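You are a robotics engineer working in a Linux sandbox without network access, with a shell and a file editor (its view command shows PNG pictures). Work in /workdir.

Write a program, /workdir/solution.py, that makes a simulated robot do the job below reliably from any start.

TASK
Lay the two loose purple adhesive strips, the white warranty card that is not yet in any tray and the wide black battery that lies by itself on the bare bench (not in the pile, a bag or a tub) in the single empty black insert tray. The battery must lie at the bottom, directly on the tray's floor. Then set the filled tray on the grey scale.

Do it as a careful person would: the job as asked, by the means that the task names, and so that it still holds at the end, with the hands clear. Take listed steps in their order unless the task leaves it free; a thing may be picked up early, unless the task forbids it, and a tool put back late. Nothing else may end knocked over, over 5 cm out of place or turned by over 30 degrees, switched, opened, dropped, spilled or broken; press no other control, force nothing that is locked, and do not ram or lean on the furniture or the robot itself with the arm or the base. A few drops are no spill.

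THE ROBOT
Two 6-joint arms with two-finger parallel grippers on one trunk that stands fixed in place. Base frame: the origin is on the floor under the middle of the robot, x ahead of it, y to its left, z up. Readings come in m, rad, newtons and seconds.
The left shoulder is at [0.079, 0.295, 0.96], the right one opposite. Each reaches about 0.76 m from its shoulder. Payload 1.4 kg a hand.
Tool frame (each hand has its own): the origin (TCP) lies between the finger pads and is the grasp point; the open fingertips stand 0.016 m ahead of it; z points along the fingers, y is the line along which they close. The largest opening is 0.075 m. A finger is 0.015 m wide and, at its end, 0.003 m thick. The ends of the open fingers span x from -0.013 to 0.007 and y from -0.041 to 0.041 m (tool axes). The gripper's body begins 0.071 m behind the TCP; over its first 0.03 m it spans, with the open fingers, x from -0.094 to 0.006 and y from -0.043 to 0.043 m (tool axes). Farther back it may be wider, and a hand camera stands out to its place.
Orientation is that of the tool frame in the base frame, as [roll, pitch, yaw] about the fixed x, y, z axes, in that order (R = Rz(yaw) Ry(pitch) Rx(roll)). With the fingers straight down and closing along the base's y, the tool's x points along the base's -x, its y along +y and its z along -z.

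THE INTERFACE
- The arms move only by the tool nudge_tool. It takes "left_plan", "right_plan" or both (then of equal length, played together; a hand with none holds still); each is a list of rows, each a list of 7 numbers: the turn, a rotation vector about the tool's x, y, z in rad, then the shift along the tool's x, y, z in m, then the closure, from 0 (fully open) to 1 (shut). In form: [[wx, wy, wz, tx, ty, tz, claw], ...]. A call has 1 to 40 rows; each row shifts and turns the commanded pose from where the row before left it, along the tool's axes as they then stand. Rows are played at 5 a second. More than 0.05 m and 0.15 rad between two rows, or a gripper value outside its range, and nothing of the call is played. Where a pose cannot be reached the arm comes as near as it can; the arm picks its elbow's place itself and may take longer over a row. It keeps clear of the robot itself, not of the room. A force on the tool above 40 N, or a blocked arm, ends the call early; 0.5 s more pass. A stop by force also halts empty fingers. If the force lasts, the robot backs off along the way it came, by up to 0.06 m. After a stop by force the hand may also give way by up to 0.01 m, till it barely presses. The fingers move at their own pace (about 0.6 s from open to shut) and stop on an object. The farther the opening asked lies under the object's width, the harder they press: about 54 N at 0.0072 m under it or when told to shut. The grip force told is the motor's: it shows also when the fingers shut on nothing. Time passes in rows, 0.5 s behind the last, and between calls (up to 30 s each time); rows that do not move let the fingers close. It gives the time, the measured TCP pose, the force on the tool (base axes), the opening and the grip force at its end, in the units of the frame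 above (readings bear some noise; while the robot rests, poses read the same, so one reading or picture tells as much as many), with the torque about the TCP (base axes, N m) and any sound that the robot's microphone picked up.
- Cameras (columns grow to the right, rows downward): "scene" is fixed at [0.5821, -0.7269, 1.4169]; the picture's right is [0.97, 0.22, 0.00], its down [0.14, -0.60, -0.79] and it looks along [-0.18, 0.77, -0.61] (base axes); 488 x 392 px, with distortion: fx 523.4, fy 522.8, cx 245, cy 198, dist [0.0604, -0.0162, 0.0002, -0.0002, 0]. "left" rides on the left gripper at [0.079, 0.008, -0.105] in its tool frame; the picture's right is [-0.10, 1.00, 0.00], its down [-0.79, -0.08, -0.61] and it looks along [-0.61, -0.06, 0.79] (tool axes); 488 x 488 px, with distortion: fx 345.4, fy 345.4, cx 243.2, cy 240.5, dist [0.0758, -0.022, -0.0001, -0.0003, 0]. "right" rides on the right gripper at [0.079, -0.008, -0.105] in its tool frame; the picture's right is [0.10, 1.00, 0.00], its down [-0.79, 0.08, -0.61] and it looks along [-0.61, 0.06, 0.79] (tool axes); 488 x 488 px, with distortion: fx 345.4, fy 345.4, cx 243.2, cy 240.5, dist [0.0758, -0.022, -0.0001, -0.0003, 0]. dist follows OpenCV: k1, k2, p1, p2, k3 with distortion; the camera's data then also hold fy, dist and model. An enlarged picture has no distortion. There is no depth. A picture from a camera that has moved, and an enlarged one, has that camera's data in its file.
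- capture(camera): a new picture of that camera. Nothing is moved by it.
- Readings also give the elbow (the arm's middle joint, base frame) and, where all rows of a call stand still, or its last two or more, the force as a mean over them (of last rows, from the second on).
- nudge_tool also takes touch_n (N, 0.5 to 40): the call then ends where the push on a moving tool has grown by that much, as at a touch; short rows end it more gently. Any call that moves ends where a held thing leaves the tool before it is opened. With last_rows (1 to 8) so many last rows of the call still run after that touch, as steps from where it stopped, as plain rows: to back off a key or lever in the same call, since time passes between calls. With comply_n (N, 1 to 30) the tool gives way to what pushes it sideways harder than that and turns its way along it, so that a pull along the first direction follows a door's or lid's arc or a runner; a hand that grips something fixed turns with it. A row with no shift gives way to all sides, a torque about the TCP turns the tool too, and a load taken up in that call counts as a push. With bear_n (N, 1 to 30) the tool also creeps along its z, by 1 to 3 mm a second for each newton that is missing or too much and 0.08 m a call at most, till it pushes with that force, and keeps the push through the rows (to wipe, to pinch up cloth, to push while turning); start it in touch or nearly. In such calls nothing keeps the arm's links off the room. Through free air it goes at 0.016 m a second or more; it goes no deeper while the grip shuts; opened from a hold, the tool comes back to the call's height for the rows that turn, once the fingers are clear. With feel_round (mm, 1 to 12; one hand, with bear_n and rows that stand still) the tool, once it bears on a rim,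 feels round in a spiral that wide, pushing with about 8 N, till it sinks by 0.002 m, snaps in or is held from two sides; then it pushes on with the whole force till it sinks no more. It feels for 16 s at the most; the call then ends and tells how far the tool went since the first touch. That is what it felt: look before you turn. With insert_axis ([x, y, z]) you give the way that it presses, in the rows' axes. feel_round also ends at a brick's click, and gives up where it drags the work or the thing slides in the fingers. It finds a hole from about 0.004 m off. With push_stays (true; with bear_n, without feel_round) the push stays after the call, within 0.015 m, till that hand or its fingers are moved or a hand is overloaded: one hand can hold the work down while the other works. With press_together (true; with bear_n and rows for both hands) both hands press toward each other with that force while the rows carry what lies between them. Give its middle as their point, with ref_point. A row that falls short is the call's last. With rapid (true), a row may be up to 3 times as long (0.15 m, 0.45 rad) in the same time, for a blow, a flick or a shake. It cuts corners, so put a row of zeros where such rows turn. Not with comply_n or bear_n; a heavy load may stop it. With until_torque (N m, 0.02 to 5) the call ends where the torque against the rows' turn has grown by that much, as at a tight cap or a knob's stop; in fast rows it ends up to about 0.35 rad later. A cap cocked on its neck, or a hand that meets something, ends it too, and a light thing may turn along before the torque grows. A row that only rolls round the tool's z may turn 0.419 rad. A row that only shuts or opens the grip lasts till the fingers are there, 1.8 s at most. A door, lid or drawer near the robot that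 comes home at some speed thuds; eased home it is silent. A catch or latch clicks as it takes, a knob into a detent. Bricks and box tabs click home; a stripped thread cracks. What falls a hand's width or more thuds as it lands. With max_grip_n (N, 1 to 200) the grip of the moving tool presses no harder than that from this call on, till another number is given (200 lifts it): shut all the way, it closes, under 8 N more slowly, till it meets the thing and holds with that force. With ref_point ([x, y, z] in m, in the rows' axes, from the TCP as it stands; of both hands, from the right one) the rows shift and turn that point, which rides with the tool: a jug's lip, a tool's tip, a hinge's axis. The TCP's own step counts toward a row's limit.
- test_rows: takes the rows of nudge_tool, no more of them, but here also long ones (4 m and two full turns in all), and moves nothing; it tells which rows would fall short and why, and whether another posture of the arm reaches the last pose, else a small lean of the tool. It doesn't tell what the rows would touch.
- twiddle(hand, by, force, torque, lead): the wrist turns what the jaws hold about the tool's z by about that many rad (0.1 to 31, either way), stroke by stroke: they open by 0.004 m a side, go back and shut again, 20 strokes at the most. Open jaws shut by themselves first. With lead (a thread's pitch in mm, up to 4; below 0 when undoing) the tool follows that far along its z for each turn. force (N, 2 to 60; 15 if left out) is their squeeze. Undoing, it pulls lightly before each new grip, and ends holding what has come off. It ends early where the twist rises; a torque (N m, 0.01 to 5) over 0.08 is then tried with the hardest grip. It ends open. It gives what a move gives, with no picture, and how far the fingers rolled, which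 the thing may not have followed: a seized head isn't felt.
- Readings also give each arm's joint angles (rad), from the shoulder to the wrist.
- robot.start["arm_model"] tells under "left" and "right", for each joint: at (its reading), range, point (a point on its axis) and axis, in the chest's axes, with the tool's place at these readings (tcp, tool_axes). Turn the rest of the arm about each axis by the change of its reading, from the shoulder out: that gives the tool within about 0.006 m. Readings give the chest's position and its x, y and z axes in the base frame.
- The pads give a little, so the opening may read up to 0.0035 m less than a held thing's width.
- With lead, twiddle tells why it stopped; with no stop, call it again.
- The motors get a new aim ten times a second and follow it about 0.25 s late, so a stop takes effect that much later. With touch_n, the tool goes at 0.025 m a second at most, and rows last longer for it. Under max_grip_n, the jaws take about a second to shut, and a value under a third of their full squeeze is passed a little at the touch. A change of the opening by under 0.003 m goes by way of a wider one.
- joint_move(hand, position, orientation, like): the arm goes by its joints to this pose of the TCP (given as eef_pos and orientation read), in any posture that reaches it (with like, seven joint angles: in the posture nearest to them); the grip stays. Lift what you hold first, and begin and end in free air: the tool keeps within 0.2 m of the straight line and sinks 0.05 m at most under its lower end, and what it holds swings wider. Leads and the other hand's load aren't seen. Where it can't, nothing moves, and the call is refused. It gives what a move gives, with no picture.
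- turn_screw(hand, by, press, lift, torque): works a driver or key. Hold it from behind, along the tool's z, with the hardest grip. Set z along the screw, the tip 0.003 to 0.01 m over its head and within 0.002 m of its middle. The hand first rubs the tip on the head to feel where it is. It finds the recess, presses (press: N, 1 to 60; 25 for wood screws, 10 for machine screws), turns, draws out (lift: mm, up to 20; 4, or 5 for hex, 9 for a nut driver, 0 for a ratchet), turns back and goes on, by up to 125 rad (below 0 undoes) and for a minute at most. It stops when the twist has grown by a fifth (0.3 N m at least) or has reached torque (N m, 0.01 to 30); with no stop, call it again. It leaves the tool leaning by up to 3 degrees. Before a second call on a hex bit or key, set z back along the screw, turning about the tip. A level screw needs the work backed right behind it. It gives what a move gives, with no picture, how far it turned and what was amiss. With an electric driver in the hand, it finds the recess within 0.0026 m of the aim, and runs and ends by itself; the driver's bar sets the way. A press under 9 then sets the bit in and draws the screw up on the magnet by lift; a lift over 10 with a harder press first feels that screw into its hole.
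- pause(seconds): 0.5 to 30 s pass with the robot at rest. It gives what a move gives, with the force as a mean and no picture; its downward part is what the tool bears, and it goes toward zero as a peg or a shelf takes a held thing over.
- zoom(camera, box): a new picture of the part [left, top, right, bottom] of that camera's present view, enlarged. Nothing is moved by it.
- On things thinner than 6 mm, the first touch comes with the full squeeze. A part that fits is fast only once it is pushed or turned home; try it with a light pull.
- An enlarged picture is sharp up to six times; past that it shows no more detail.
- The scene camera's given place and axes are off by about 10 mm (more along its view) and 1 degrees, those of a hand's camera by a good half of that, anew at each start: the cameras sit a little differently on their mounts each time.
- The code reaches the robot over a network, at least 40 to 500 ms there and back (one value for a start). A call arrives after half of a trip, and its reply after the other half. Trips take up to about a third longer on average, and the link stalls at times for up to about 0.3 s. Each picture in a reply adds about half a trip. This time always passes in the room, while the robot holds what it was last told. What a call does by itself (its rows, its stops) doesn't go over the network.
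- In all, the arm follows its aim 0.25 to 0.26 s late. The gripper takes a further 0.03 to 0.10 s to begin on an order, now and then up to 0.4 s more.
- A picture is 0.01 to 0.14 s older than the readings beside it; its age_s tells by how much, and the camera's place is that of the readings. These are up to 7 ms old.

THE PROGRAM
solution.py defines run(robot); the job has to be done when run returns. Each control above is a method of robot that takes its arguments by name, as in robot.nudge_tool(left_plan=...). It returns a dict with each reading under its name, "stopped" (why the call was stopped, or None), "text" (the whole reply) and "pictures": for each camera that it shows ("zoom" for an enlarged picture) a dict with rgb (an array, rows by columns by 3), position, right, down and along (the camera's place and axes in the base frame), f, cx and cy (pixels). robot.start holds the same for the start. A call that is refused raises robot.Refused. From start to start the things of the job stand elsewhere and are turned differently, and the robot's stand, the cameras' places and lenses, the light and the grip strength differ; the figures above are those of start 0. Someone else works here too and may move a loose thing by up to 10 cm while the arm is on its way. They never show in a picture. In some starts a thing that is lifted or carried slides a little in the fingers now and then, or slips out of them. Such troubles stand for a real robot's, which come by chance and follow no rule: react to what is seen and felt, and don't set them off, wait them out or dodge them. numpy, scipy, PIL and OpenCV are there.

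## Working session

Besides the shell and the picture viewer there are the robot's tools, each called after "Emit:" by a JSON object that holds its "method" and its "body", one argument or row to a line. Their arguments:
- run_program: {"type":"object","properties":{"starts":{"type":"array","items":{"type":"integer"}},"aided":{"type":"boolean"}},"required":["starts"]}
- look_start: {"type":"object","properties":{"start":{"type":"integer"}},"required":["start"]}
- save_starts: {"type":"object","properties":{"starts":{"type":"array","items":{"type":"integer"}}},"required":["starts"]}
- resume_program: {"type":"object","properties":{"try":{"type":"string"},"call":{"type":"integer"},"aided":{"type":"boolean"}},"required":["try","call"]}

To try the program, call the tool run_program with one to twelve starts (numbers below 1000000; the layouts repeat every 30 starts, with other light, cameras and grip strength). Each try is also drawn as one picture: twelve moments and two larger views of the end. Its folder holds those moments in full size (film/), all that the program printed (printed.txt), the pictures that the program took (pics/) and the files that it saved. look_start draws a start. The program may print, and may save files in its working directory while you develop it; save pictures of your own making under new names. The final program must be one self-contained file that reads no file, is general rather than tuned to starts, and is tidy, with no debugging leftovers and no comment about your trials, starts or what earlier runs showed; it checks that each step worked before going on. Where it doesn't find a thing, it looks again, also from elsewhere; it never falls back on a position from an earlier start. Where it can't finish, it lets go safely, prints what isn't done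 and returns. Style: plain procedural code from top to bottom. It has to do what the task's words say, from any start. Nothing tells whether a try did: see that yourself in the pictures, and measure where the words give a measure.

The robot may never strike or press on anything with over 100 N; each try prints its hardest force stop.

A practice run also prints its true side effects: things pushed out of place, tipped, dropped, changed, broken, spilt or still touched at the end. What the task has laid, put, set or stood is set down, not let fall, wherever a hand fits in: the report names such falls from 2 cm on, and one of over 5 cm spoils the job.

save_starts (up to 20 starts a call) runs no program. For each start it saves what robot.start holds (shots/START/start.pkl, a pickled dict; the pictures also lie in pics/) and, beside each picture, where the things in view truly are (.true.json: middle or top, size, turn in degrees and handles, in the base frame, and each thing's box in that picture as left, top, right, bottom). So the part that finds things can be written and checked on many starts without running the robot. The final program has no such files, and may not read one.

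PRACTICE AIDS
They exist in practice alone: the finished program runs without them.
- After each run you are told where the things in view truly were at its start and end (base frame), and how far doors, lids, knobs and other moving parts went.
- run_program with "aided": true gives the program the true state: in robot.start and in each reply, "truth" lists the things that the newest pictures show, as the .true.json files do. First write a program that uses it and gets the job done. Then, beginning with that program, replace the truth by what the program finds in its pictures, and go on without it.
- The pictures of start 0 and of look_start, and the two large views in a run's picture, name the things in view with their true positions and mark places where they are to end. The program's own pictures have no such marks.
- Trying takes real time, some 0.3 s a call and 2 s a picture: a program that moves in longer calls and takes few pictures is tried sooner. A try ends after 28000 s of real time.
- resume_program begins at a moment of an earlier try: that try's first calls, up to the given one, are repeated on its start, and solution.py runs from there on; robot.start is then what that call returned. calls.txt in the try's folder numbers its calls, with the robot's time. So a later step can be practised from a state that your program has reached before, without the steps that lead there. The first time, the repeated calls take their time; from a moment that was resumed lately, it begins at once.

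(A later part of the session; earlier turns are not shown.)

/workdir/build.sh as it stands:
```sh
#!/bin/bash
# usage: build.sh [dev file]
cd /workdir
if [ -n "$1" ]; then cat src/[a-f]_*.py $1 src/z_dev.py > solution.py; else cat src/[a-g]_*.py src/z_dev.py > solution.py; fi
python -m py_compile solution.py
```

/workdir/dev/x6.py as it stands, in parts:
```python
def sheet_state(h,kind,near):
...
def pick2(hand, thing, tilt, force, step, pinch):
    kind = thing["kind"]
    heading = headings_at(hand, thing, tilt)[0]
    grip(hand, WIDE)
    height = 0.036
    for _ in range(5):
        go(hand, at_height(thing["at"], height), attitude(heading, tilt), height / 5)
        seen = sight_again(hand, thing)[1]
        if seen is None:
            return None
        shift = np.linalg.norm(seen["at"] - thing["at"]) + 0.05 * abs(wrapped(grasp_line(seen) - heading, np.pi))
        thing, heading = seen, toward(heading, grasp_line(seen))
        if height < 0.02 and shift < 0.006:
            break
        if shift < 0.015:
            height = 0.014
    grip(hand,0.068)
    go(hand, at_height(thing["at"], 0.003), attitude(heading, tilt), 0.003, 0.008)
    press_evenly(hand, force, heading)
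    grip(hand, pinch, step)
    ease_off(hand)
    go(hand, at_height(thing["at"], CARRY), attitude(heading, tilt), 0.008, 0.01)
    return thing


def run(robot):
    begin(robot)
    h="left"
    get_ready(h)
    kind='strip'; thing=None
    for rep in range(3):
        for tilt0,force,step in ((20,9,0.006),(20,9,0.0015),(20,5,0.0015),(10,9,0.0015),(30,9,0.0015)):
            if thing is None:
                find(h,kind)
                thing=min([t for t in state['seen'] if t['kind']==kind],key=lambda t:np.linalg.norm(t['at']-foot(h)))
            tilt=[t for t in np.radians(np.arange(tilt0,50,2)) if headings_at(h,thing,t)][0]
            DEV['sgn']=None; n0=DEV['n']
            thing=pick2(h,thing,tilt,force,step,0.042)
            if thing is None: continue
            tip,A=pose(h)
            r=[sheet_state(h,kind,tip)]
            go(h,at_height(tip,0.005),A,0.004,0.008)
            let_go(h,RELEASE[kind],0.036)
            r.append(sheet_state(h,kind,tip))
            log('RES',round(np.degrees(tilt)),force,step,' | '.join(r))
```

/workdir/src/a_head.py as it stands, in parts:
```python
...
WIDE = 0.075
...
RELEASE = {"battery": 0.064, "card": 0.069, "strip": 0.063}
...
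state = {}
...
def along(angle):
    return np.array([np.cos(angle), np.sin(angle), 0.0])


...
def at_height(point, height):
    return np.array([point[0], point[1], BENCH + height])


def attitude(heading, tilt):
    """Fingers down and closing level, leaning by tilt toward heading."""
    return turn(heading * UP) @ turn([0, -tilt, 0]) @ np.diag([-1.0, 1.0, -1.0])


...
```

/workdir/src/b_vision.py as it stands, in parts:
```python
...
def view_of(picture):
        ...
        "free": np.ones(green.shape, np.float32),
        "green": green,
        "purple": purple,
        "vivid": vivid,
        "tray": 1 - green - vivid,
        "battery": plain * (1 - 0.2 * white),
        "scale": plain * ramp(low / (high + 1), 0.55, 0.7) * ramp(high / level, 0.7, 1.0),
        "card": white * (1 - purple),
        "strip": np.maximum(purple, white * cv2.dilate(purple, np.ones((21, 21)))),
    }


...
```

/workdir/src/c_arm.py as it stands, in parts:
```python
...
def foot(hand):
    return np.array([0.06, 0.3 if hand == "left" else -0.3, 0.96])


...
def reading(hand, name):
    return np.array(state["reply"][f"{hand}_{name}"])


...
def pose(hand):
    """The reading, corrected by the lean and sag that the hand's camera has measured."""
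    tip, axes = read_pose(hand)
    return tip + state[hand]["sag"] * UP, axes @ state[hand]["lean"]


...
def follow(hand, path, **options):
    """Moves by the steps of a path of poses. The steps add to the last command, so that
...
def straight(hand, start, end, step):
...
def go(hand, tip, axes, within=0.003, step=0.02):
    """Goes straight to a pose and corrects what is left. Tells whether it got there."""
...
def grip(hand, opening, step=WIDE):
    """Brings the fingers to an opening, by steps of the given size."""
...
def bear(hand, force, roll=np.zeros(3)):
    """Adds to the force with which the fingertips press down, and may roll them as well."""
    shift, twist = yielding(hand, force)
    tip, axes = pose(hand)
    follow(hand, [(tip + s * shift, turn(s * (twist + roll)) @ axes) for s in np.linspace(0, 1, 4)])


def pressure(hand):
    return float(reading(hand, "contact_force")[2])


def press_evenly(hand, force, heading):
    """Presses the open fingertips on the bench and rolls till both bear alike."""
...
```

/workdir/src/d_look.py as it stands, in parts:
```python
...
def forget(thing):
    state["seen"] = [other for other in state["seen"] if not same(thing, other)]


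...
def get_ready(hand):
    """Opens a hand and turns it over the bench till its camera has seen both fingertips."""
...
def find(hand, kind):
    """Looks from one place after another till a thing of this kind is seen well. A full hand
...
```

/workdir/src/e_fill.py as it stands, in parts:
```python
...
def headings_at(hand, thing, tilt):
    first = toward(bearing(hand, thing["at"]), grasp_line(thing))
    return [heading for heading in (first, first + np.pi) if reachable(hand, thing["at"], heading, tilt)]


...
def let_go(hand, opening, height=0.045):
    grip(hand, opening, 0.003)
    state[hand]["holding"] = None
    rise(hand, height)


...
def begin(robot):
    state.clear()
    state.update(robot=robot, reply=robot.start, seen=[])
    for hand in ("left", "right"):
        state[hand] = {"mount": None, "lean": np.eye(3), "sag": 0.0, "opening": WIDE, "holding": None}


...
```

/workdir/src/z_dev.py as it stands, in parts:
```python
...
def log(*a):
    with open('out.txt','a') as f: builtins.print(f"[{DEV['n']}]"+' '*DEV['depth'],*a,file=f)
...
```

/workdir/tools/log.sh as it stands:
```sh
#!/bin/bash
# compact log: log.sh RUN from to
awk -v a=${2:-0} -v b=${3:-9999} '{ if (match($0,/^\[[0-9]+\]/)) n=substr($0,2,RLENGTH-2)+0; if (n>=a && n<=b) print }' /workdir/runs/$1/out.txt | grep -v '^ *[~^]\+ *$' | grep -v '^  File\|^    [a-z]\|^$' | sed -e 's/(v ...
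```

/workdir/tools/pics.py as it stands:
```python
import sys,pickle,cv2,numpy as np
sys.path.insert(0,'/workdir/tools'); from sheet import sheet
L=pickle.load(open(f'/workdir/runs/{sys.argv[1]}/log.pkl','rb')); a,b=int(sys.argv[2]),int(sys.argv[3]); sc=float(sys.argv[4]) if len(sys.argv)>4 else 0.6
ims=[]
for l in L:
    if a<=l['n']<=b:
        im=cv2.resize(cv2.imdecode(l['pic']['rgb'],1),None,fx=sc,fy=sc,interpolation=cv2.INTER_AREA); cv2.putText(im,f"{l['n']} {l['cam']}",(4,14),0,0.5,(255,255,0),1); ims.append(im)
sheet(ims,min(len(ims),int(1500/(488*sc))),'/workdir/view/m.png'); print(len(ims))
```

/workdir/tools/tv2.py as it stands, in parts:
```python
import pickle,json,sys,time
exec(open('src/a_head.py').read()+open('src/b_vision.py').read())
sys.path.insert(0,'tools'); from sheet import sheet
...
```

Emit:
{"method": "run_program", "body": {
  "starts": [1,7,6,13],
  "aided": true
}}

```text
start 1: the program ran to its end; ended at 568 s after 369 calls; force stops 0; side effects: none; picture: runs/022_start1/film.png
truly, at the start (base frame, m): wide battery middle [0.481, -0.057, 0.762], turned -45.0 degrees; insert top [0.359, 0.079, 0.762], turned -45.0 degrees; adhesive strip middle [0.534, 0.11, 0.76], its own corners [[0.503, 0.104, 0.76], [0.522, 0.08, 0.76], [0.565, 0.116, 0.76], [0.546, 0.139, 0.76]], 100% lying open; adhesive strip middle [0.569, 0.081, 0.76], its own corners [[0.54, 0.07, 0.76], [0.562, 0.05, 0.76], [0.599, 0.093, 0.76], [0.576, 0.112, 0.76]], 100% lying open; warranty card middle [0.488, 0.163, 0.76], its own corners [[0.44, 0.156, 0.76], [0.489, 0.114, 0.76], [0.536, 0.17, 0.76], [0.487, 0.211, 0.76]], 100% lying open; insert tray middle [0.361, 0.078, 0.767], turned -45.0 degrees; check scale middle [0.552, -0.223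, 0.769], turned 38.0 degrees; phone battery middle [0.566, 0.37, 0.821], turned -173.0 degrees; phone battery middle [0.568, 0.37, 0.816], turned -170.0 degrees; phone battery middle [0.567, 0.366, 0.807], turned -165.0 degrees; phone battery middle [0.569, 0.369, 0.812], turned -169.0 degrees; phone battery middle [0.571, 0.367, 0.803], turned -164.0 degrees; phone battery middle [0.571, 0.363, 0.794], turned -156.0 degrees; phone battery middle [0.571, 0.367, 0.798], turned -163.0 degrees; phone battery middle [0.571, 0.361, 0.789], turned -157.0 degrees; phone battery middle [0.571, 0.359, 0.785], turned -157.0 degrees
truly, at the end (base frame, m): wide battery middle [0.481, -0.057, 0.762], turned -45.0 degrees; insert top [0.359, 0.079, 0.762], turned -45.0 degrees; adhesive strip middle [0.548, 0.073, 0.761], its own corners [[0.517, 0.066, 0.76], [0.537, 0.044, 0.76], [0.579, 0.081, 0.76], [0.559, 0.103, 0.761]], 100% lying open; adhesive strip middle [0.569, 0.081, 0.76], its own corners [[0.539, 0.07, 0.76], [0.562, 0.05, 0.76], [0.599, 0.093, 0.76], [0.576, 0.112, 0.76]], 100% lying open; warranty card middle [0.488, 0.163, 0.76], its own corners [[0.44, 0.156, 0.76], [0.489, 0.114, 0.76], [0.536, 0.17, 0.76], [0.487, 0.211, 0.76]], 100% lying open; insert tray middle [0.361, 0.078, 0.767], turned -45.0 degrees; check scale middle [0.552, -0.223, 0.769], turned 38.0 degrees; phone battery middle [0.645, 0.027, 0.765], turned 45.0 degrees; returns tub middle [0.661, 0.011, 0.785], turned -45.0 degrees; phone battery middle [0.677, -0.006, 0.765], turned 46.0 degrees; phone battery middle [0.571, 0.357, 0.776], turned -151.0 degrees; phone battery middle [0.571, 0.358, 0.771], turned -150.0 degrees; phone battery middle [0.571, 0.359, 0.785], turned -157.0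 degrees; phone battery middle [0.571, 0.359, 0.78], turned -154.0 degrees; phone battery middle [0.571, 0.361, 0.789], turned -157.0 degrees; phone battery middle [0.571, 0.363, 0.794], turned -156.0 degrees

start 7: the program ran to its end; ended at 346 s after 209 calls; force stops 0; side effects: none; picture: runs/022_start7/film.png
truly, at the start (base frame, m): wide battery middle [0.445, -0.021, 0.762], turned -45.0 degrees; insert top [0.324, 0.115, 0.762], turned -45.0 degrees; adhesive strip middle [0.499, 0.145, 0.76], its own corners [[0.467, 0.139, 0.76], [0.486, 0.116, 0.76], [0.53, 0.151, 0.76], [0.511, 0.174, 0.76]], 100% lying open; adhesive strip middle [0.534, 0.117, 0.76], its own corners [[0.504, 0.105, 0.76], [0.527, 0.086, 0.76], [0.564, 0.128, 0.76], [0.541, 0.148, 0.76]], 100% lying open; warranty card middle [0.453, 0.198, 0.76], its own corners [[0.405, 0.191, 0.76], [0.454, 0.15, 0.76], [0.5, 0.205, 0.76], [0.451, 0.246, 0.76]], 100% lying open; insert tray middle [0.325, 0.113, 0.767], turned -45.0 degrees; check scale middle [0.569, -0.184, 0.769], turned 101.0 degrees; phone battery middle [0.531, 0.405, 0.821], turned -173.0 degrees; phone battery middle [0.533, 0.406, 0.816], turned -170.0 degrees; phone battery middle [0.532, 0.401, 0.807], turned -165.0 degrees; phone battery middle [0.533, 0.405, 0.812], turned -169.0 degrees; phone battery middle [0.536, 0.403, 0.803], turned -164.0 degrees; phone battery middle [0.535, 0.398, 0.794], turned -156.0 degrees; phone battery middle [0.536, 0.402, 0.798], turned -163.0 degrees; phone battery middle [0.536, 0.396, 0.789], turned -157.0 degrees; phone battery middle [0.536, 0.394, 0.785], turned -157.0 degrees
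truly, at the end (base frame, m): wide battery middle [0.445, -0.021, 0.762], turned -45.0 degrees; insert top [0.324, 0.115, 0.762], turned -45.0 degrees; adhesive strip middle [0.489, 0.151, 0.76], its own corners [[0.457, 0.145, 0.76], [0.466, 0.174, 0.761], [0.52, 0.157, 0.76], [0.511, 0.128, 0.76]], 100% lying open; adhesive strip middle [0.534, 0.117, 0.76], its own corners [[0.504, 0.105, 0.76], [0.527, 0.086, 0.76], [0.564, 0.128, 0.76], [0.541, 0.148, 0.76]], 100% lying open; warranty card middle [0.453, 0.199, 0.76], its own corners [[0.405, 0.191, 0.76], [0.455, 0.15, 0.76], [0.5, 0.207, 0.76], [0.45, 0.247, 0.76]], 100% lying open; insert tray middle [0.325, 0.113, 0.767], turned -45.0 degrees; check scale middle [0.569, -0.184, 0.769], turned 101.0 degrees; phone battery middle [0.61, 0.062, 0.765], turned 45.0 degrees; returns tub middle [0.626, 0.046, 0.785], turned -45.0 degrees; phone battery middle [0.642, 0.03, 0.765], turned 46.0 degrees; packed carton middle [0.761, 0.191, 0.811], turned -55.0 degrees; packed carton middle [0.763, 0.186, 0.791], turned -50.0 degrees; packed carton middle [0.764, 0.191, 0.77], turned -53.0 degrees; check scale tare button middle [0.62, -0.121, 0.779], slid to -0.0 (shut 0.0, open 0.002); rejects tub middle [0.725, -0.053, 0.785], turned -45.0 degrees; black blister tray middle [0.678, 0.484, 0.782], turned -73.0 degrees
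truly, parts that move: check scale tare button slides from 0 (shut) to 2 (open) mm: -0 at the start, -0 to -0 on the way, -0 at the end

start 6: the program ran to its end; ended at 740 s after 381 calls; force stops 0; side effects: none; picture: runs/022_start6/film.png
truly, at the start (base frame, m): wide battery middle [0.445, -0.021, 0.762], turned -45.0 degrees; insert top [0.324, 0.115, 0.762], turned -45.0 degrees; adhesive strip middle [0.498, 0.145, 0.76], its own corners [[0.467, 0.139, 0.76], [0.486, 0.116, 0.76], [0.53, 0.151, 0.76], [0.511, 0.174, 0.76]], 100% lying open; adhesive strip middle [0.534, 0.117, 0.76], its own corners [[0.504, 0.106, 0.76], [0.527, 0.086, 0.76], [0.564, 0.128, 0.76], [0.541, 0.148, 0.76]], 100% lying open; warranty card middle [0.452, 0.198, 0.76], its own corners [[0.405, 0.191, 0.76], [0.454, 0.15, 0.76], [0.5, 0.205, 0.76], [0.451, 0.246, 0.76]], 100% lying open; insert tray middle [0.325, 0.113, 0.767], turned -45.0 degrees; check scale middle [0.542, -0.191, 0.769], turned 23.0 degrees; phone battery middle [0.531, 0.405, 0.821], turned -173.0 degrees; phone battery middle [0.532, 0.401, 0.807], turned -165.0 degrees; phone battery middle [0.533, 0.406, 0.816], turned -170.0 degrees; phone battery middle [0.533, 0.405, 0.812], turned -169.0 degrees; phone battery middle [0.536, 0.403, 0.803], turned -164.0 degrees; phone battery middle [0.535, 0.398, 0.794], turned -156.0 degrees; phone battery middle [0.536, 0.397, 0.789], turned -157.0 degrees; phone battery middle [0.536, 0.403, 0.798], turned -163.0 degrees; phone battery middle [0.536, 0.395, 0.785], turned -157.0 degrees
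truly, at the end (base frame, m): wide battery middle [0.445, -0.021, 0.762], turned -45.0 degrees; adhesive strip middle [0.47, 0.117, 0.76], its own corners [[0.441, 0.103, 0.76], [0.465, 0.085, 0.76], [0.498, 0.13, 0.76], [0.474, 0.148, 0.76]], 100% lying open; adhesive strip middle [0.534, 0.117, 0.76], its own corners [[0.504, 0.106, 0.76], [0.527, 0.086, 0.76], [0.564, 0.128, 0.76], [0.541, 0.148, 0.76]], 100% lying open; warranty card middle [0.452, 0.198, 0.76], its own corners [[0.405, 0.191, 0.76], [0.454, 0.15, 0.76], [0.5, 0.205, 0.76], [0.451, 0.246, 0.76]], 100% lying open; insert tray middle [0.325, 0.113, 0.767], turned -45.0 degrees; check scale middle [0.542, -0.191, 0.769], turned 23.0 degrees; phone battery middle [0.61, 0.062, 0.765], turned 45.0 degrees; returns tub middle [0.626, 0.046, 0.785], turned -45.0 degrees; phone battery middle [0.642, 0.03, 0.765], turned 46.0 degrees; packed carton middle [0.761, 0.191, 0.811], turned -55.0 degrees; packed carton middle [0.763, 0.186, 0.791], turned -50.0 degrees; packed carton middle [0.764, 0.191, 0.77], turned -53.0 degrees; rejects tub middle [0.725, -0.053, 0.785], turned -45.0 degrees; check scale tare button middle [0.614, -0.229, 0.779], slid to -0.0 (shut 0.0, open 0.002)
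truly, parts that move: check scale tare button slides from 0 (shut) to 2 (open) mm: -0 at the start, -0 to -0 on the way, -0 at the end

start 13: the program ran to its end; ended at 278 s after 163 calls; force stops 0; side effects: none; picture: runs/022_start13/film.png
truly, at the start (base frame, m): wide battery middle [0.445, -0.021, 0.762], turned -45.0 degrees; insert top [0.324, 0.115, 0.762], turned -45.0 degrees; adhesive strip middle [0.498, 0.145, 0.76], its own corners [[0.467, 0.139, 0.76], [0.486, 0.116, 0.76], [0.53, 0.151, 0.76], [0.511, 0.174, 0.76]], 100% lying open; adhesive strip middle [0.534, 0.117, 0.76], its own corners [[0.504, 0.106, 0.76], [0.527, 0.086, 0.76], [0.564, 0.128, 0.76], [0.541, 0.148, 0.76]], 100% lying open; warranty card middle [0.452, 0.198, 0.76], its own corners [[0.405, 0.191, 0.76], [0.454, 0.15, 0.76], [0.5, 0.205, 0.76], [0.451, 0.246, 0.76]], 100% lying open; insert tray middle [0.325, 0.113, 0.767], turned -45.0 degrees; check scale middle [0.634, -0.225, 0.769], turned -132.0 degrees; phone battery middle [0.531, 0.405, 0.821], turned -173.0 degrees; phone battery middle [0.533, 0.406, 0.816], turned -170.0 degrees; phone battery middle [0.532, 0.401, 0.807], turned -165.0 degrees; phone battery middle [0.533, 0.405, 0.812], turned -169.0 degrees; phone battery middle [0.536, 0.403, 0.803], turned -164.0 degrees; phone battery middle [0.535, 0.398, 0.794], turned -156.0 degrees; phone battery middle [0.536, 0.403, 0.798], turned -163.0 degrees; phone battery middle [0.536, 0.397, 0.789], turned -157.0 degrees; phone battery middle [0.536, 0.395, 0.785], turned -157.0 degrees
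truly, at the end (base frame, m): wide battery middle [0.445, -0.021, 0.762], turned -45.0 degrees; insert top [0.324, 0.115, 0.762], turned -45.0 degrees; adhesive strip middle [0.5, 0.118, 0.762], its own corners [[0.49, 0.148, 0.76], [0.469, 0.126, 0.76], [0.509, 0.088, 0.76], [0.53, 0.109, 0.76]], 100% lying open; adhesive strip middle [0.534, 0.117, 0.76], its own corners [[0.504, 0.105, 0.76], [0.527, 0.085, 0.76], [0.563, 0.128, 0.76], [0.54, 0.148, 0.76]], 100% lying open; warranty card middle [0.452, 0.198, 0.76], its own corners [[0.405, 0.191, 0.76], [0.454, 0.15, 0.76], [0.5, 0.205, 0.76], [0.451, 0.246, 0.76]], 100% lying open; insert tray middle [0.325, 0.113, 0.767], turned -45.0 degrees; check scale middle [0.634, -0.225, 0.769], turned -132.0 degrees; phone battery middle [0.61, 0.062, 0.765], turned 45.0 degrees; returns tub middle [0.626, 0.046, 0.785], turned -45.0 degrees; phone battery middle [0.642, 0.03, 0.765], turned 46.0 degrees; packed carton middle [0.761, 0.191, 0.811], turned -55.0 degrees; packed carton middle [0.763, 0.186, 0.791], turned -50.0 degrees; rejects tub middle [0.725, -0.053, 0.785], turned -45.0 degrees; packed carton middle [0.764, 0.191, 0.77], turned -53.0 degrees; phone battery middle [0.535, 0.393, 0.776], turned -151.0 degrees; phone battery middle [0.536, 0.395, 0.785], turned -157.0 degrees
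```

```bash
cd /workdir && for s in 1 7 6 13; do echo == $s; grep "RES\|STOPPED\|Error" runs/022_start$s/out.txt | sed 's/.*STOPPED stopped in row \([0-9]*\) (left hand): the held thing.*/L\1/; s/^.*RES//; s/ | #[0-9]* p[-0-9]* dz[-0-9]*/ |/' | awk '/^L/{printf "%s ",$0; next}{print}' | cut -c1-120; done
```

```text
== 1
 20 9 0.006 #24 p12 dz1 top50 sp41/42 | top0 sp56/56
L17  20 9 0.0015 #49 p-1 dz-0 top49 sp39/43 | top0 sp56/57
 20 5 0.0015 #71 p2 dz1 top47 sp42/41 | top0 sp55/56
L19  10 9 0.0015 #112 p-1 dz1 top44 sp40/43 | top2 sp55/57
L3  20 9 0.006 #146 p2 dz1 top46 sp43/45 | top2 sp54/56
L19  20 9 0.0015 #172 p0 dz-1 top48 sp40/41 | top2 sp56/56
 20 5 0.0015 #202 p1 dz-1 top48 sp40/42 | top2 sp56/56
L3  10 9 0.0015 #231 p0 dz1 top52 sp40/42 | top2 sp56/56
L19  30 9 0.0015 #260 p-7 dz1 top52 sp39/41 | top2 sp55/56
 20 9 0.006 #286 p5 dz2 top51 sp40/41 | top2 sp56/56
L4  20 9 0.0015 #311 p-80 dz-3 top42 sp40/42 | top3 sp55/56
 20 5 0.0015 #335 p1 dz-0 top50 sp40/43 | top3 sp56/55
 14 9 0.0015 #360 p-85 dz-3 top38 sp39/43 | top3 sp56/56
== 7
 20 9 0.006 #31 p9 dz11 top60 sp49/47 | top0 sp56/56
L9  20 9 0.0015 #54 p8 dz2 top50 sp41/43 | top0 sp56/57
 20 5 0.0015 #79 p4 dz-0 top46 sp41/42 | top0 sp56/56
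L10  10 9 0.0015 #108 p4 dz6 top54 sp42/43 | top0 sp56/55
L19  30 9 0.0015 #133 p-74 dz-4 top42 sp39/42 | top1 sp57/57
== 6
 20 9 0.006 #31 p3 dz3 top51 sp40/41 | top0 sp56/56
L11  20 9 0.0015 #59 p-8 dz3 top51 sp40/42 | top0 sp56/56
 20 5 0.0015 #86 p3 dz-0 top49 sp41/41 | top0 sp56/56
L5  10 9 0.0015 #108 p2 dz-2 top46 sp40/42 | top0 sp56/55
 30 9 0.0015 #135 p-11 dz3 top54 sp40/41 | top0 sp56/56
 20 9 0.006 #161 p4 dz-0 top50 sp40/42 | top0 sp56/56
L15  20 9 0.0015 #186 p1 dz-2 top46 sp40/42 | top0 sp57/57
 20 5 0.0015 #212 p4 dz0 top47 sp40/42 | top0 sp56/56
L10  10 9 0.0015 #236 p0 dz-2 top45 sp41/42 | top0 sp55/56
L19  30 9 0.0015 #259 p-2 dz-1 top46 sp42/42 | top0 sp56/56
L5  20 9 0.006 #283 p0 dz-1 top47 sp40/41 | top0 sp56/56
 20 9 0.0015 #305 p3 dz-1 top46 sp45/40 | top0 sp56/56
 20 5 0.0015 #329 p9 dz-0 top50 sp40/42 | top0 sp55/56
L9  10 9 0.0015 #352 p-4 dz-1 top45 sp40/41 | top0 sp56/56
L19  30 9 0.0015 #375 p8 dz2 top51 sp41/41 | top0 sp56/56
== 13
 20 9 0.006 #33 p5 dz1 top47 sp41/42 | top5 sp55/55
L3  20 9 0.0015 #61 p0 dz-27 top5 sp30/30 | top5 sp30/30
```

```bash
cd /workdir && tools/log.sh 022_start13 20 75 170| grep -v TRUTH; tools/log.sh 022_start7 133 150 170; python tools/pics.py 022_start13 18 72 0.5
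```

```text
[23] < look (<strip .503,.135 y38 s1.06 m0.98 v1.0> <strip .538,.106 y49 s1.06 m0.95 v1.0>)) lean=[ 1.4 2.6 -0.7] sag=-5.2 h=14
[28] < press_evenly None tip=[.501,.135,-.001] Fz=7.7 w=.0679
[39] RES 20 9 .006 #33 p5 dz1 top47 sp41/42 | #39 p0 dz-36 top5 sp55/55
[42] < look (<strip .539,.107 y48 s1.06 m0.95 v1.0> <strip .504,.132 y38 s1.03 m0.66 v1.0>)) lean=[ 1.3 3.3 -0.6] sag=-4.4 h=39
[47] < look (<strip .504,.130 y38 s1.04 m0.61 v1.0> <strip .539,.106 y48 s0.95 m0.82 v1.0>)) lean=[ 1. 3.2 -0.5] sag=-3.6 h=13
[56] < press_evenly None tip=[.505,.131,.001] Fz=8.4 w=.0678
[58] STOPPED stopped in row 3 (left hand): the held thing left the tool; the commanded pose is now the measured one
[67] RES 20 9 .0015 #61 p0 dz-27 top5 sp30/30 | #67 p0 dz-36 top5 sp30/30
[70] < look (<strip .539,.108 y49 s0.81 m0.75 v1.0> <strip .504,.109 y134 s0.75 m0.77 v1.0>)) lean=[ 1.4 2.3 -0.6] sag=-6.0 h=37
[73] < look (<strip .531,.106 y49 s0.84 m0.77 v1.0> <strip .495,.105 y133 s0.79 m0.64 v1.0>)) lean=[ 3.1 -1.3 -1.4] sag=-1.0 h=42
[139] RES 30 9 .0015 #133 p-74 dz-4 top42 sp39/42 | #139 p-1 dz-35 top1 sp57/57
[143] < look (<strip .537,.107 y45 s1.05 m0.95 v1.0> <card .461,.195 y47 s0.77 m0.76 v0.4>)) lean=[ 0.7 0.1 -0.4] sag=-0.7 h=36
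[143] > find (left strip)
[147] < look (<strip .538,.106 y46 s1.03 m1.00 v1.0> <battery .439,-.028 y131 s0.92 m0.96 v0.6> <card .462,.194 y47 s0.68 m1.00 v0.2>)) lean=[ 1.4 -0.8 -0.5] sag=1.3 h=16
[147] < find = <strip .538,.106 y46 s1.03 m1.00 v1.0>) 
[150] < look (<strip .537,.110 y45 s1.06 m0.98 v1.0> <card .462,.197 y47 s0.75 m0.74 v0.3>)) lean=[ 0.8 0. -0.3] sag=-0.5 h=35
[150] > find (left strip)
9
```

View /workdir/view/m.png

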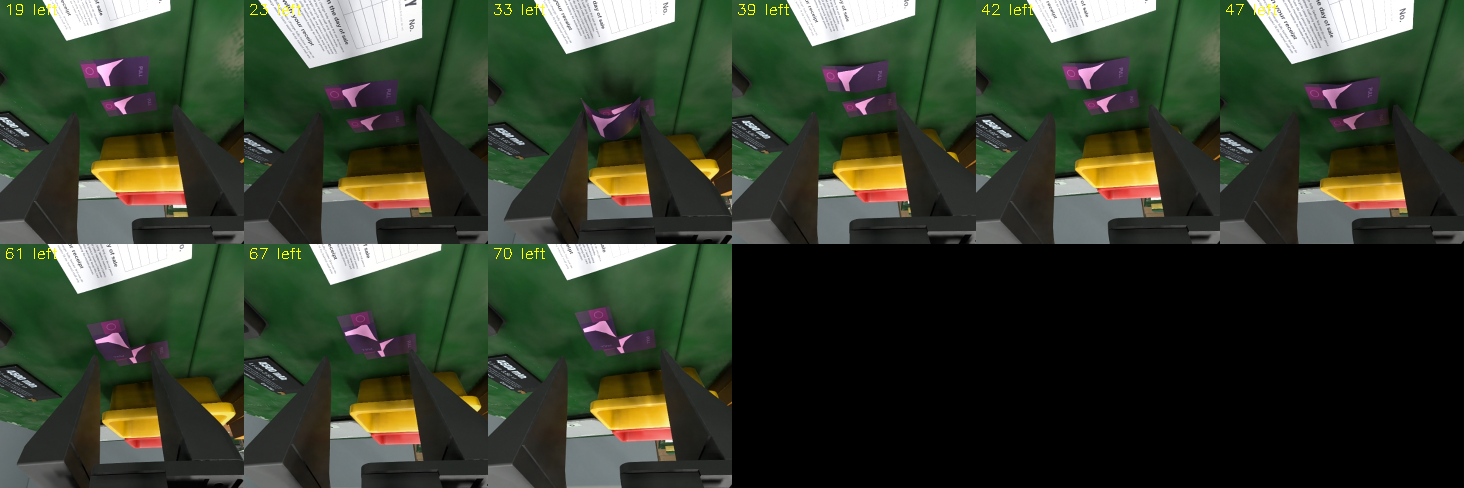

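```bash
cd /workdir && python - <<'E'
s=open('src/b_vision.py').read()
s=s.replace('''"strip": np.maximum(purple, white * cv2.dilate(purple, np.ones((21, 21)))),''','''"strip": np.maximum(purple, white),''')
open('src/b_vision.py','w').write(s)
s=open('dev/x6.py').read()
s=s.replace('''    grip(hand,0.068)
''','''    grip(hand,0.068 if kind=='strip' else WIDE)
''').replace('''    press_evenly(hand, force, heading)
''','''    press_evenly(hand, force[0], heading)
    if force[1]: bear(hand, force[1]-pressure(hand))
    DEV['f']=f"F{pressure(hand):.1f} M{along(heading)@reading(hand,'moment'):.2f}"
''')
s=s[:s.index('def run(robot)')]+'''def run(robot):
    begin(robot)
    h="left"
    get_ready(h)
    for kind,pinch,tests in (('strip',0.045,[(t,f,0.003) for t in (10,20,30) for f in ((5,0),(9,3))]*2),('card',0.046,[(t,f,0.003) for t in (8,20) for f in ((5,0),(9,3))])):
        thing=None
        for tilt0,force,step in tests:
            if thing is None:
                if find(h,kind)[1] is None: break
                thing=min([t for t in state['seen'] if t['kind']==kind],key=lambda t:np.linalg.norm(t['at']-foot(h)))
            tilts=[t for t in np.radians(np.arange(tilt0,50,2)) if headings_at(h,thing,t)]
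            tilt=tilts[0]
            DEV['sgn']=None; n0=DEV['n']
            seen=pick2(h,thing,tilt,force,step,pinch)
            if seen is None: forget(thing); thing=None; continue
            thing=seen
            tip,A=pose(h)
            r=[sheet_state(h,kind,tip)]
            follow(h,straight(h,(tip,A),(at_height([0.4,0.08],0.04),attitude(-0.78,tilt)),0.02)+straight(h,(at_height([0.4,0.08],0.04),attitude(-0.78,tilt)),(tip,A),0.02))
            r.append(sheet_state(h,kind,tip))
            go(h,at_height(tip,0.006),A,0.004,0.008)
            let_go(h,RELEASE[kind],0.036)
            r.append(sheet_state(h,kind,tip))
            log('RES',kind,round(np.degrees(tilt)),force,DEV['f'],' | '.join(r))
'''
open('dev/x6.py','w').write(s)
E
./build.sh dev/x6.py
```

```text
(no output)
```

Emit:
{"method": "run_program", "body": {
  "starts": [1,7,2,13],
  "aided": true
}}

```text
start 1: the program ran to its end; ended at 681 s after 415 calls; force stops 0; side effects: none; picture: runs/023_start1/film.png
truly, at the start (base frame, m): wide battery middle [0.481, -0.057, 0.762], turned -45.0 degrees; insert top [0.359, 0.079, 0.762], turned -45.0 degrees; adhesive strip middle [0.534, 0.11, 0.76], its own corners [[0.503, 0.104, 0.76], [0.522, 0.08, 0.76], [0.565, 0.116, 0.76], [0.546, 0.139, 0.76]], 100% lying open; adhesive strip middle [0.569, 0.081, 0.76], its own corners [[0.54, 0.07, 0.76], [0.562, 0.05, 0.76], [0.599, 0.093, 0.76], [0.576, 0.112, 0.76]], 100% lying open; warranty card middle [0.488, 0.163, 0.76], its own corners [[0.44, 0.156, 0.76], [0.489, 0.114, 0.76], [0.536, 0.17, 0.76], [0.487, 0.211, 0.76]], 100% lying open; insert tray middle [0.361, 0.078, 0.767], turned -45.0 degrees; check scale middle [0.552, -0.223, 0.769], turned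 38.0 degrees; phone battery middle [0.566, 0.37, 0.821], turned -173.0 degrees; phone battery middle [0.568, 0.37, 0.816], turned -170.0 degrees; phone battery middle [0.567, 0.366, 0.807], turned -165.0 degrees; phone battery middle [0.569, 0.369, 0.812], turned -169.0 degrees; phone battery middle [0.571, 0.367, 0.803], turned -164.0 degrees; phone battery middle [0.571, 0.363, 0.794], turned -156.0 degrees; phone battery middle [0.571, 0.367, 0.798], turned -163.0 degrees; phone battery middle [0.571, 0.361, 0.789], turned -157.0 degrees; phone battery middle [0.571, 0.359, 0.785], turned -157.0 degrees
truly, at the end (base frame, m): wide battery middle [0.481, -0.057, 0.762], turned -45.0 degrees; insert top [0.359, 0.079, 0.762], turned -45.0 degrees; adhesive strip middle [0.529, 0.102, 0.761], its own corners [[0.501, 0.088, 0.76], [0.525, 0.071, 0.76], [0.557, 0.117, 0.76], [0.533, 0.134, 0.76]], 100% lying open; adhesive strip middle [0.569, 0.081, 0.76], its own corners [[0.54, 0.07, 0.76], [0.562, 0.05, 0.76], [0.599, 0.093, 0.76], [0.576, 0.112, 0.76]], 100% lying open; warranty card middle [0.482, 0.162, 0.76], its own corners [[0.437, 0.144, 0.76], [0.495, 0.116, 0.76], [0.526, 0.181, 0.76], [0.469, 0.208, 0.76]], 100% lying open; insert tray middle [0.361, 0.078, 0.767], turned -45.0 degrees; check scale middle [0.552, -0.223, 0.769], turned 38.0 degrees; phone battery middle [0.571, 0.357, 0.776], turned -151.0 degrees; phone battery middle [0.571, 0.359, 0.785], turned -157.0 degrees; phone battery middle [0.645, 0.027, 0.765], turned 45.0 degrees; phone battery middle [0.571, 0.358, 0.771], turned -150.0 degrees; phone battery middle [0.571, 0.359, 0.78], turned -154.0 degrees; phone battery middle [0.571, 0.361, 0.789], turned -157.0 degrees; phone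 battery middle [0.571, 0.363, 0.794], turned -156.0 degrees; phone battery middle [0.567, 0.366, 0.807], turned -165.0 degrees; phone battery middle [0.571, 0.367, 0.803], turned -164.0 degrees

start 7: the program ran to its end; ended at 797 s after 458 calls; force stops 0; side effects: none; picture: runs/023_start7/film.png
truly, at the start (base frame, m): wide battery middle [0.445, -0.021, 0.762], turned -45.0 degrees; insert top [0.324, 0.115, 0.762], turned -45.0 degrees; adhesive strip middle [0.499, 0.145, 0.76], its own corners [[0.467, 0.139, 0.76], [0.486, 0.116, 0.76], [0.53, 0.151, 0.76], [0.511, 0.174, 0.76]], 100% lying open; adhesive strip middle [0.534, 0.117, 0.76], its own corners [[0.504, 0.105, 0.76], [0.527, 0.086, 0.76], [0.564, 0.128, 0.76], [0.541, 0.148, 0.76]], 100% lying open; warranty card middle [0.453, 0.198, 0.76], its own corners [[0.405, 0.191, 0.76], [0.454, 0.15, 0.76], [0.5, 0.205, 0.76], [0.451, 0.246, 0.76]], 100% lying open; insert tray middle [0.325, 0.113, 0.767], turned -45.0 degrees; check scale middle [0.569, -0.184, 0.769], turned 101.0 degrees; phone battery middle [0.531, 0.405, 0.821], turned -173.0 degrees; phone battery middle [0.533, 0.406, 0.816], turned -170.0 degrees; phone battery middle [0.532, 0.401, 0.807], turned -165.0 degrees; phone battery middle [0.533, 0.405, 0.812], turned -169.0 degrees; phone battery middle [0.536, 0.403, 0.803], turned -164.0 degrees; phone battery middle [0.535, 0.398, 0.794], turned -156.0 degrees; phone battery middle [0.536, 0.402, 0.798], turned -163.0 degrees; phone battery middle [0.536, 0.396, 0.789], turned -157.0 degrees; phone battery middle [0.536, 0.394, 0.785], turned -157.0 degrees
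truly, at the end (base frame, m): wide battery middle [0.445, -0.021, 0.762], turned -45.0 degrees; insert top [0.324, 0.115, 0.762], turned -45.0 degrees; adhesive strip middle [0.505, 0.149, 0.761], its own corners [[0.513, 0.118, 0.76], [0.484, 0.125, 0.76], [0.497, 0.18, 0.76], [0.526, 0.173, 0.76]], 100% lying open; adhesive strip middle [0.534, 0.115, 0.76], its own corners [[0.504, 0.105, 0.76], [0.526, 0.084, 0.76], [0.564, 0.125, 0.76], [0.542, 0.146, 0.76]], 100% lying open; warranty card middle [0.445, 0.199, 0.76], its own corners [[0.399, 0.185, 0.76], [0.454, 0.151, 0.76], [0.491, 0.213, 0.76], [0.437, 0.246, 0.76]], 100% lying open; insert tray middle [0.325, 0.113, 0.767], turned -45.0 degrees; check scale middle [0.569, -0.184, 0.769], turned 101.0 degrees; phone battery middle [0.536, 0.393, 0.776], turned -151.0 degrees; phone battery middle [0.536, 0.394, 0.785], turned -157.0 degrees; phone battery middle [0.535, 0.393, 0.771], turned -150.0 degrees; phone battery middle [0.536, 0.395, 0.78], turned -154.0 degrees; phone battery middle [0.536, 0.396, 0.789], turned -157.0 degrees; phone battery middle [0.535, 0.398, 0.794], turned -156.0 degrees; phone battery middle [0.61, 0.062, 0.765], turned 45.0 degrees; phone battery middle [0.532, 0.401, 0.807], turned -165.0 degrees; phone battery middle [0.536, 0.403, 0.803], turned -164.0 degrees
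truly, parts that move: check scale tare button slides from 0 (shut) to 2 (open) mm: -0 at the start, -0 to -0 on the way, -0 at the end

start 2: the program ran to its end; ended at 799 s after 474 calls; force stops 0; side effects: none; picture: runs/023_start2/film.png
truly, at the start (base frame, m): wide battery middle [0.445, -0.021, 0.762], turned -45.0 degrees; insert top [0.324, 0.115, 0.762], turned -45.0 degrees; adhesive strip middle [0.498, 0.145, 0.76], its own corners [[0.467, 0.139, 0.76], [0.486, 0.116, 0.76], [0.53, 0.151, 0.76], [0.511, 0.174, 0.76]], 100% lying open; adhesive strip middle [0.534, 0.117, 0.76], its own corners [[0.504, 0.106, 0.76], [0.527, 0.086, 0.76], [0.564, 0.128, 0.76], [0.541, 0.148, 0.76]], 100% lying open; warranty card middle [0.452, 0.198, 0.76], its own corners [[0.405, 0.191, 0.76], [0.454, 0.15, 0.76], [0.5, 0.205, 0.76], [0.451, 0.246, 0.76]], 100% lying open; insert tray middle [0.325, 0.113, 0.767], turned -45.0 degrees; check scale middle [0.583, -0.254, 0.769], turned -61.0 degrees; check scale tare button middle [0.554, -0.33, 0.779], slid to -0.0 (shut 0.0, open 0.002); phone battery middle [0.531, 0.405, 0.821], turned -173.0 degrees; phone battery middle [0.533, 0.406, 0.816], turned -170.0 degrees; phone battery middle [0.532, 0.401, 0.807], turned -165.0 degrees; phone battery middle [0.533, 0.405, 0.812], turned -169.0 degrees; phone battery middle [0.536, 0.403, 0.803], turned -164.0 degrees; phone battery middle [0.535, 0.398, 0.794], turned -156.0 degrees; phone battery middle [0.536, 0.403, 0.798], turned -163.0 degrees; phone battery middle [0.536, 0.397, 0.789], turned -157.0 degrees
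truly, at the end (base frame, m): wide battery middle [0.445, -0.021, 0.762], turned -45.0 degrees; insert top [0.324, 0.115, 0.762], turned -45.0 degrees; adhesive strip middle [0.448, 0.151, 0.76], its own corners [[0.427, 0.128, 0.76], [0.417, 0.156, 0.76], [0.47, 0.175, 0.76], [0.48, 0.146, 0.76]], 100% lying open; adhesive strip middle [0.534, 0.117, 0.76], its own corners [[0.504, 0.106, 0.76], [0.527, 0.086, 0.76], [0.563, 0.128, 0.76], [0.541, 0.148, 0.76]], 100% lying open; warranty card middle [0.45, 0.203, 0.76], its own corners [[0.403, 0.195, 0.76], [0.453, 0.155, 0.761], [0.498, 0.211, 0.76], [0.447, 0.251, 0.76]], 100% lying open; insert tray middle [0.325, 0.113, 0.767], turned -45.0 degrees; check scale middle [0.583, -0.254, 0.769], turned -61.0 degrees; phone battery middle [0.535, 0.393, 0.776], turned -151.0 degrees; phone battery middle [0.536, 0.395, 0.785], turned -157.0 degrees; phone battery middle [0.61, 0.062, 0.765], turned 45.0 degrees; phone battery middle [0.535, 0.395, 0.78], turned -154.0 degrees; phone battery middle [0.535, 0.393, 0.771], turned -150.0 degrees; phone battery middle [0.536, 0.397, 0.789], turned -157.0 degrees; phone battery middle [0.535, 0.398, 0.794], turned -156.0 degrees; phone battery middle [0.532, 0.401, 0.807], turned -165.0 degrees; phone battery middle [0.536, 0.403, 0.803], turned -164.0 degrees
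truly, parts that move: check scale tare button slides from 0 (shut) to 2 (open) mm: -0 at the start, -0 to -0 on the way, -0 at the end

start 13: the program ran to its end; ended at 716 s after 433 calls; force stops 0; side effects: none; picture: runs/023_start13/film.png
truly, at the start (base frame, m): wide battery middle [0.445, -0.021, 0.762], turned -45.0 degrees; insert top [0.324, 0.115, 0.762], turned -45.0 degrees; adhesive strip middle [0.498, 0.145, 0.76], its own corners [[0.467, 0.139, 0.76], [0.486, 0.116, 0.76], [0.53, 0.151, 0.76], [0.511, 0.174, 0.76]], 100% lying open; adhesive strip middle [0.534, 0.117, 0.76], its own corners [[0.504, 0.106, 0.76], [0.527, 0.086, 0.76], [0.564, 0.128, 0.76], [0.541, 0.148, 0.76]], 100% lying open; warranty card middle [0.452, 0.198, 0.76], its own corners [[0.405, 0.191, 0.76], [0.454, 0.15, 0.76], [0.5, 0.205, 0.76], [0.451, 0.246, 0.76]], 100% lying open; insert tray middle [0.325, 0.113, 0.767], turned -45.0 degrees; check scale middle [0.634, -0.225, 0.769], turned -132.0 degrees; phone battery middle [0.531, 0.405, 0.821], turned -173.0 degrees; phone battery middle [0.533, 0.406, 0.816], turned -170.0 degrees; phone battery middle [0.532, 0.401, 0.807], turned -165.0 degrees; phone battery middle [0.533, 0.405, 0.812], turned -169.0 degrees; phone battery middle [0.536, 0.403, 0.803], turned -164.0 degrees; phone battery middle [0.535, 0.398, 0.794], turned -156.0 degrees; phone battery middle [0.536, 0.403, 0.798], turned -163.0 degrees; phone battery middle [0.536, 0.397, 0.789], turned -157.0 degrees; phone battery middle [0.536, 0.395, 0.785], turned -157.0 degrees
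truly, at the end (base frame, m): wide battery middle [0.445, -0.021, 0.762], turned -45.0 degrees; insert top [0.324, 0.115, 0.762], turned -45.0 degrees; adhesive strip middle [0.492, 0.122, 0.76], its own corners [[0.46, 0.122, 0.76], [0.474, 0.096, 0.76], [0.523, 0.121, 0.76], [0.51, 0.148, 0.76]], 100% lying open; adhesive strip middle [0.534, 0.117, 0.76], its own corners [[0.505, 0.106, 0.76], [0.527, 0.086, 0.76], [0.564, 0.128, 0.76], [0.542, 0.148, 0.76]], 100% lying open; warranty card middle [0.452, 0.194, 0.76], its own corners [[0.405, 0.188, 0.76], [0.454, 0.146, 0.76], [0.5, 0.201, 0.76], [0.451, 0.243, 0.76]], 100% lying open; insert tray middle [0.325, 0.113, 0.767], turned -45.0 degrees; check scale middle [0.634, -0.225, 0.769], turned -132.0 degrees; phone battery middle [0.61, 0.062, 0.765], turned 45.0 degrees; phone battery middle [0.535, 0.393, 0.776], turned -151.0 degrees; phone battery middle [0.536, 0.395, 0.785], turned -157.0 degrees; phone battery middle [0.535, 0.393, 0.771], turned -150.0 degrees; phone battery middle [0.535, 0.395, 0.78], turned -154.0 degrees; phone battery middle [0.536, 0.397, 0.789], turned -157.0 degrees; phone battery middle [0.535, 0.398, 0.794], turned -156.0 degrees; phone battery middle [0.532, 0.401, 0.807], turned -165.0 degrees; phone battery middle [0.536, 0.403, 0.803], turned -164.0 degrees
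```

```bash
cd /workdir; cat > tools/res.sh <<'E'
#!/bin/bash
for r in "$@"; do echo == $r; grep "RES\|STOPPED\|Error" /workdir/runs/$r/out.txt | sed 's/.*STOPPED stopped in row \([0-9]*\) (left hand): the held thing.*/L\1/; s/^.*RES//; s/ sp[0-9/]*//g; s/| #[0-9]* /| /g; s/ top[0-9]* |/ |/g; s/| p[-0-9]* dz[-0-9]* top/| top/; s/strip/s/; s/card/c/; s/, /,/' | awk '/^L/{printf "%s ",$0; next}{print}' | cut -c1-100; done
E
chmod +x tools/res.sh; tools/res.sh 023_start{1,7,2,13}
```

```text
== 023_start1
 s 14 (5,0) F5.8 M-0.01 #29 p-2 dz2 | p-1 dz3 | top0
 s 12 (9,3) F5.1 M-0.12 #59 p6 dz-1 | p8 dz9 | top0
 s 20 (5,0) F3.6 M0.03 #90 p0 dz-32 | p0 dz-45 | top0
 s 20 (9,3) F6.1 M0.09 #117 p-1 dz-0 | p-1 dz0 | top0
 s 30 (5,0) F4.6 M0.04 #139 p9 dz-1 | p19 dz-1 | top0
 s 30 (9,3) F5.0 M-0.01 #163 p5 dz1 | p6 dz1 | top0
 s 10 (5,0) F5.4 M0.06 #186 p-1 dz-2 | p1 dz-1 | top0
 s 10 (9,3) F3.9 M0.03 #216 p0 dz0 | p1 dz-0 | top0
 s 20 (5,0) F5.5 M-0.08 #241 p1 dz1 | p3 dz2 | top2
L9  s 30 (5,0) F6.1 M0.08 #278 p4 dz-1 | p6 dz-1 | top2
 c 8 (5,0) F5.0 M0.04 #310 p-2 dz1 | p-6 dz2 | top0
 c 8 (9,3) F6.8 M-0.19 #348 p2 dz2 | p3 dz2 | top0
 c 20 (5,0) F6.2 M-0.02 #371 p-2 dz2 | p-4 dz3 | top0
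L11  c 20 (9,3) F5.9 M-0.25 #408 p-1 dz2 | p-2 dz2 | top0
== 023_start7
 s 10 (5,0) F6.2 M0.05 #31 p5 dz0 | p5 dz-0 | top0
 s 10 (9,3) F5.3 M0.16 #57 p2 dz0 | p4 dz1 | top0
 s 20 (5,0) F5.6 M-0.06 #85 p11 dz-0 | p11 dz0 | top1
 s 20 (9,3) F5.3 M0.11 #115 p-5 dz-0 | p-4 dz0 | top1
 s 30 (5,0) F4.1 M0.06 #142 p22 dz-2 | p25 dz-2 | top1
 s 30 (9,3) F4.6 M0.01 #173 p-1 dz1 | p-1 dz2 | top1
 s 10 (5,0) F4.8 M0.01 #201 p0 dz-30 | p0 dz-41 | top0
 s 10 (9,3) F5.9 M0.04 #230 p-0 dz-29 | p-0 dz-40 | top0
 s 20 (5,0) F4.0 M0.01 #258 p-1 dz0 | p1 dz1 | top0
 s 20 (9,3) F4.8 M0.14 #284 p11 dz2 | p14 dz2 | top0
 s 30 (5,0) F5.1 M-0.05 #307 p-5 dz1 | p-3 dz1 | top0
 s 30 (9,3) F4.5 M0.08 #330 p-0 dz2 | p1 dz3 | top1
 c 8 (5,0) F4.4 M0.06 #360 p-3 dz1 | p-7 dz2 | top0
 c 8 (9,3) F6.9 M0.06 #387 p0 dz2 | p2 dz2 | top0
 c 20 (5,0) F6.1 M0.01 #417 p-1 dz2 | p0 dz2 | top0
 c 20 (9,3) F4.4 M-0.13 #450 p-2 dz2 | p-9 dz3 | top0
== 023_start2
 s 10 (5,0) F4.1 M-0.04 #26 p5 dz-2 | p6 dz-2 | top0
 s 10 (9,3) F5.8 M-0.23 #52 p7 dz2 | p9 dz2 | top0
 s 20 (5,0) F4.7 M-0.07 #82 p-87 dz-4 | p-84 dz-4 | top0
 s 20 (9,3) F5.3 M-0.26 #119 p-4 dz-0 | p-4 dz1 | top0
 s 30 (5,0) F5.1 M-0.08 #154 p-0 dz-1 | p-180 dz-43 | top0
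 s 10 (5,0) F5.1 M-0.18 #191 p5 dz1 | p8 dz1 | top1
 s 10 (9,3) F5.1 M0.12 #223 p5 dz-0 | p9 dz-0 | top1
 s 20 (5,0) F4.6 M-0.22 #257 p6 dz1 | p8 dz1 | top1
L9  s 20 (9,3) F5.8 M-0.25 #286 p-1 dz-31 | p-1 dz-40 | top1
 s 30 (5,0) F3.8 M0.05 #310 p-3 dz1 | p-4 dz1 | top1
 s 30 (9,3) F4.0 M0.05 #336 p-3 dz-1 | p-3 dz-1 | top1
L11  c 8 (5,0) F5.8 M-0.15 #375 p0 dz2 | p5 dz2 | top1
L11  c 8 (9,3) F7.3 M0.31 #408 p0 dz1 | p-4 dz1 | top1
 c 20 (5,0) F5.6 M-0.07 #436 p2 dz2 | p-9 dz2 | top1
 c 20 (9,3) F5.3 M0.24 #466 p-3 dz1 | p-36 dz1 | top1
== 023_start13
 s 10 (5,0) F4.9 M0.06 #36 p4 dz-1 | p6 dz-1 | top0
 s 10 (9,3) F6.7 M0.14 #63 p3 dz-1 | p6 dz-1 | top0
 s 20 (5,0) F4.3 M0.06 #86 p2 dz-1 | p5 dz-1 | top0
 s 20 (9,3) F4.8 M0.11 #112 p-54 dz-3 | p-51 dz-2 | top0
 s 30 (5,0) F4.1 M0.00 #133 p-4 dz-1 | p-3 dz-1 | top0
 s 30 (9,3) F4.7 M-0.14 #156 p1 dz-1 | p4 dz-1 | top0
 s 10 (5,0) F3.6 M0.05 #178 p0 dz-32 | p0 dz-47 | top0
 s 10 (9,3) F5.7 M-0.06 #213 p2 dz-2 | p3 dz-2 | top0
 s 20 (5,0) F3.7 M0.03 #236 p2 dz-2 | p4 dz-1 | top0
L3  s 20 (9,3) F4.5 M0.07 #262 p-5 dz-1 | p-2 dz-1 | top0
 s 30 (5,0) F5.2 M0.07 #289 p-2 dz-1 | p0 dz-1 | top1
 s 30 (9,3) F3.5 M0.04 #312 p5 dz7 | p7 dz7 | top1
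 c 8 (5,0) F4.6 M-0.01 #337 p-1 dz1 | p-7 dz1 | top0
 c 8 (9,3) F5.7 M-0.18 #373 p-3 dz5 | p-2 dz5 | top0
 c 20 (5,0) F3.8 M0.03 #401 p-51 dz-1 | p-51 dz-1 | top0
 c 20 (9,3) F5.8 M-0.11 #425 p-51 dz-1 | p-54 dz-1 | top0
```

```bash
cd /workdir && tools/log.sh 018_start12 0 62 190 | grep -v "TRUTH\|> \|least\|find =" | cut -c1-30,60-190 | head -24; python tools/relook.py 018_start12 65 75 81 | grep tray
```

```text
[6] < learn_mount (left view))
[13] < look (<battery .483,-.0ean=[-1. 4.1 0.5] sag=-4.1 h=32
[16] < look (<battery .483,-.0ean=[-0.9 4.1 0.5] sag=-4.5 h=14
[18] < press_evenly None tip=[51
[23] < holds True tip=[.484,-.
[23] < pick = True 
[26] < holds True tip=[.327,.1
[26] < look (<tray .362,.134 y[-0.7 5.4 0.5] sag=-6.4 h=29
[28] < holds True tip=[.362,.1
[28] < look (<tray .361,.133 y[-0.6 5.8 0.4] sag=-6.5 h=33
[33] < touch_down None tip=[.3
[34] < holds True tip=[.361,.1
[37] < lay = True 
[38] < look (<tray .361,.132 y[-0.4 5.7 0.3] sag=-6.6 h=45
[38] < load = None 
[57] < press_evenly None tip=[49
[58] STOPPED stopped in row 5 eft the tool; the commanded pose is now the measured one
[62] < holds True tip=[.493,.2
[62] < pick = True 
65 tray [0.338 0.157] 132 0.75 fit [0.271 5.919] 3.8 0.72 0.6 
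75 tray [0.364 0.136] 136 0.75 fit [0.646 1.519] -2.3 0.95 0.37 
81 tray [0.361 0.134] 132 0.75 fit [ 1.438 -0.658] -1.6 0.98 0.61 
```

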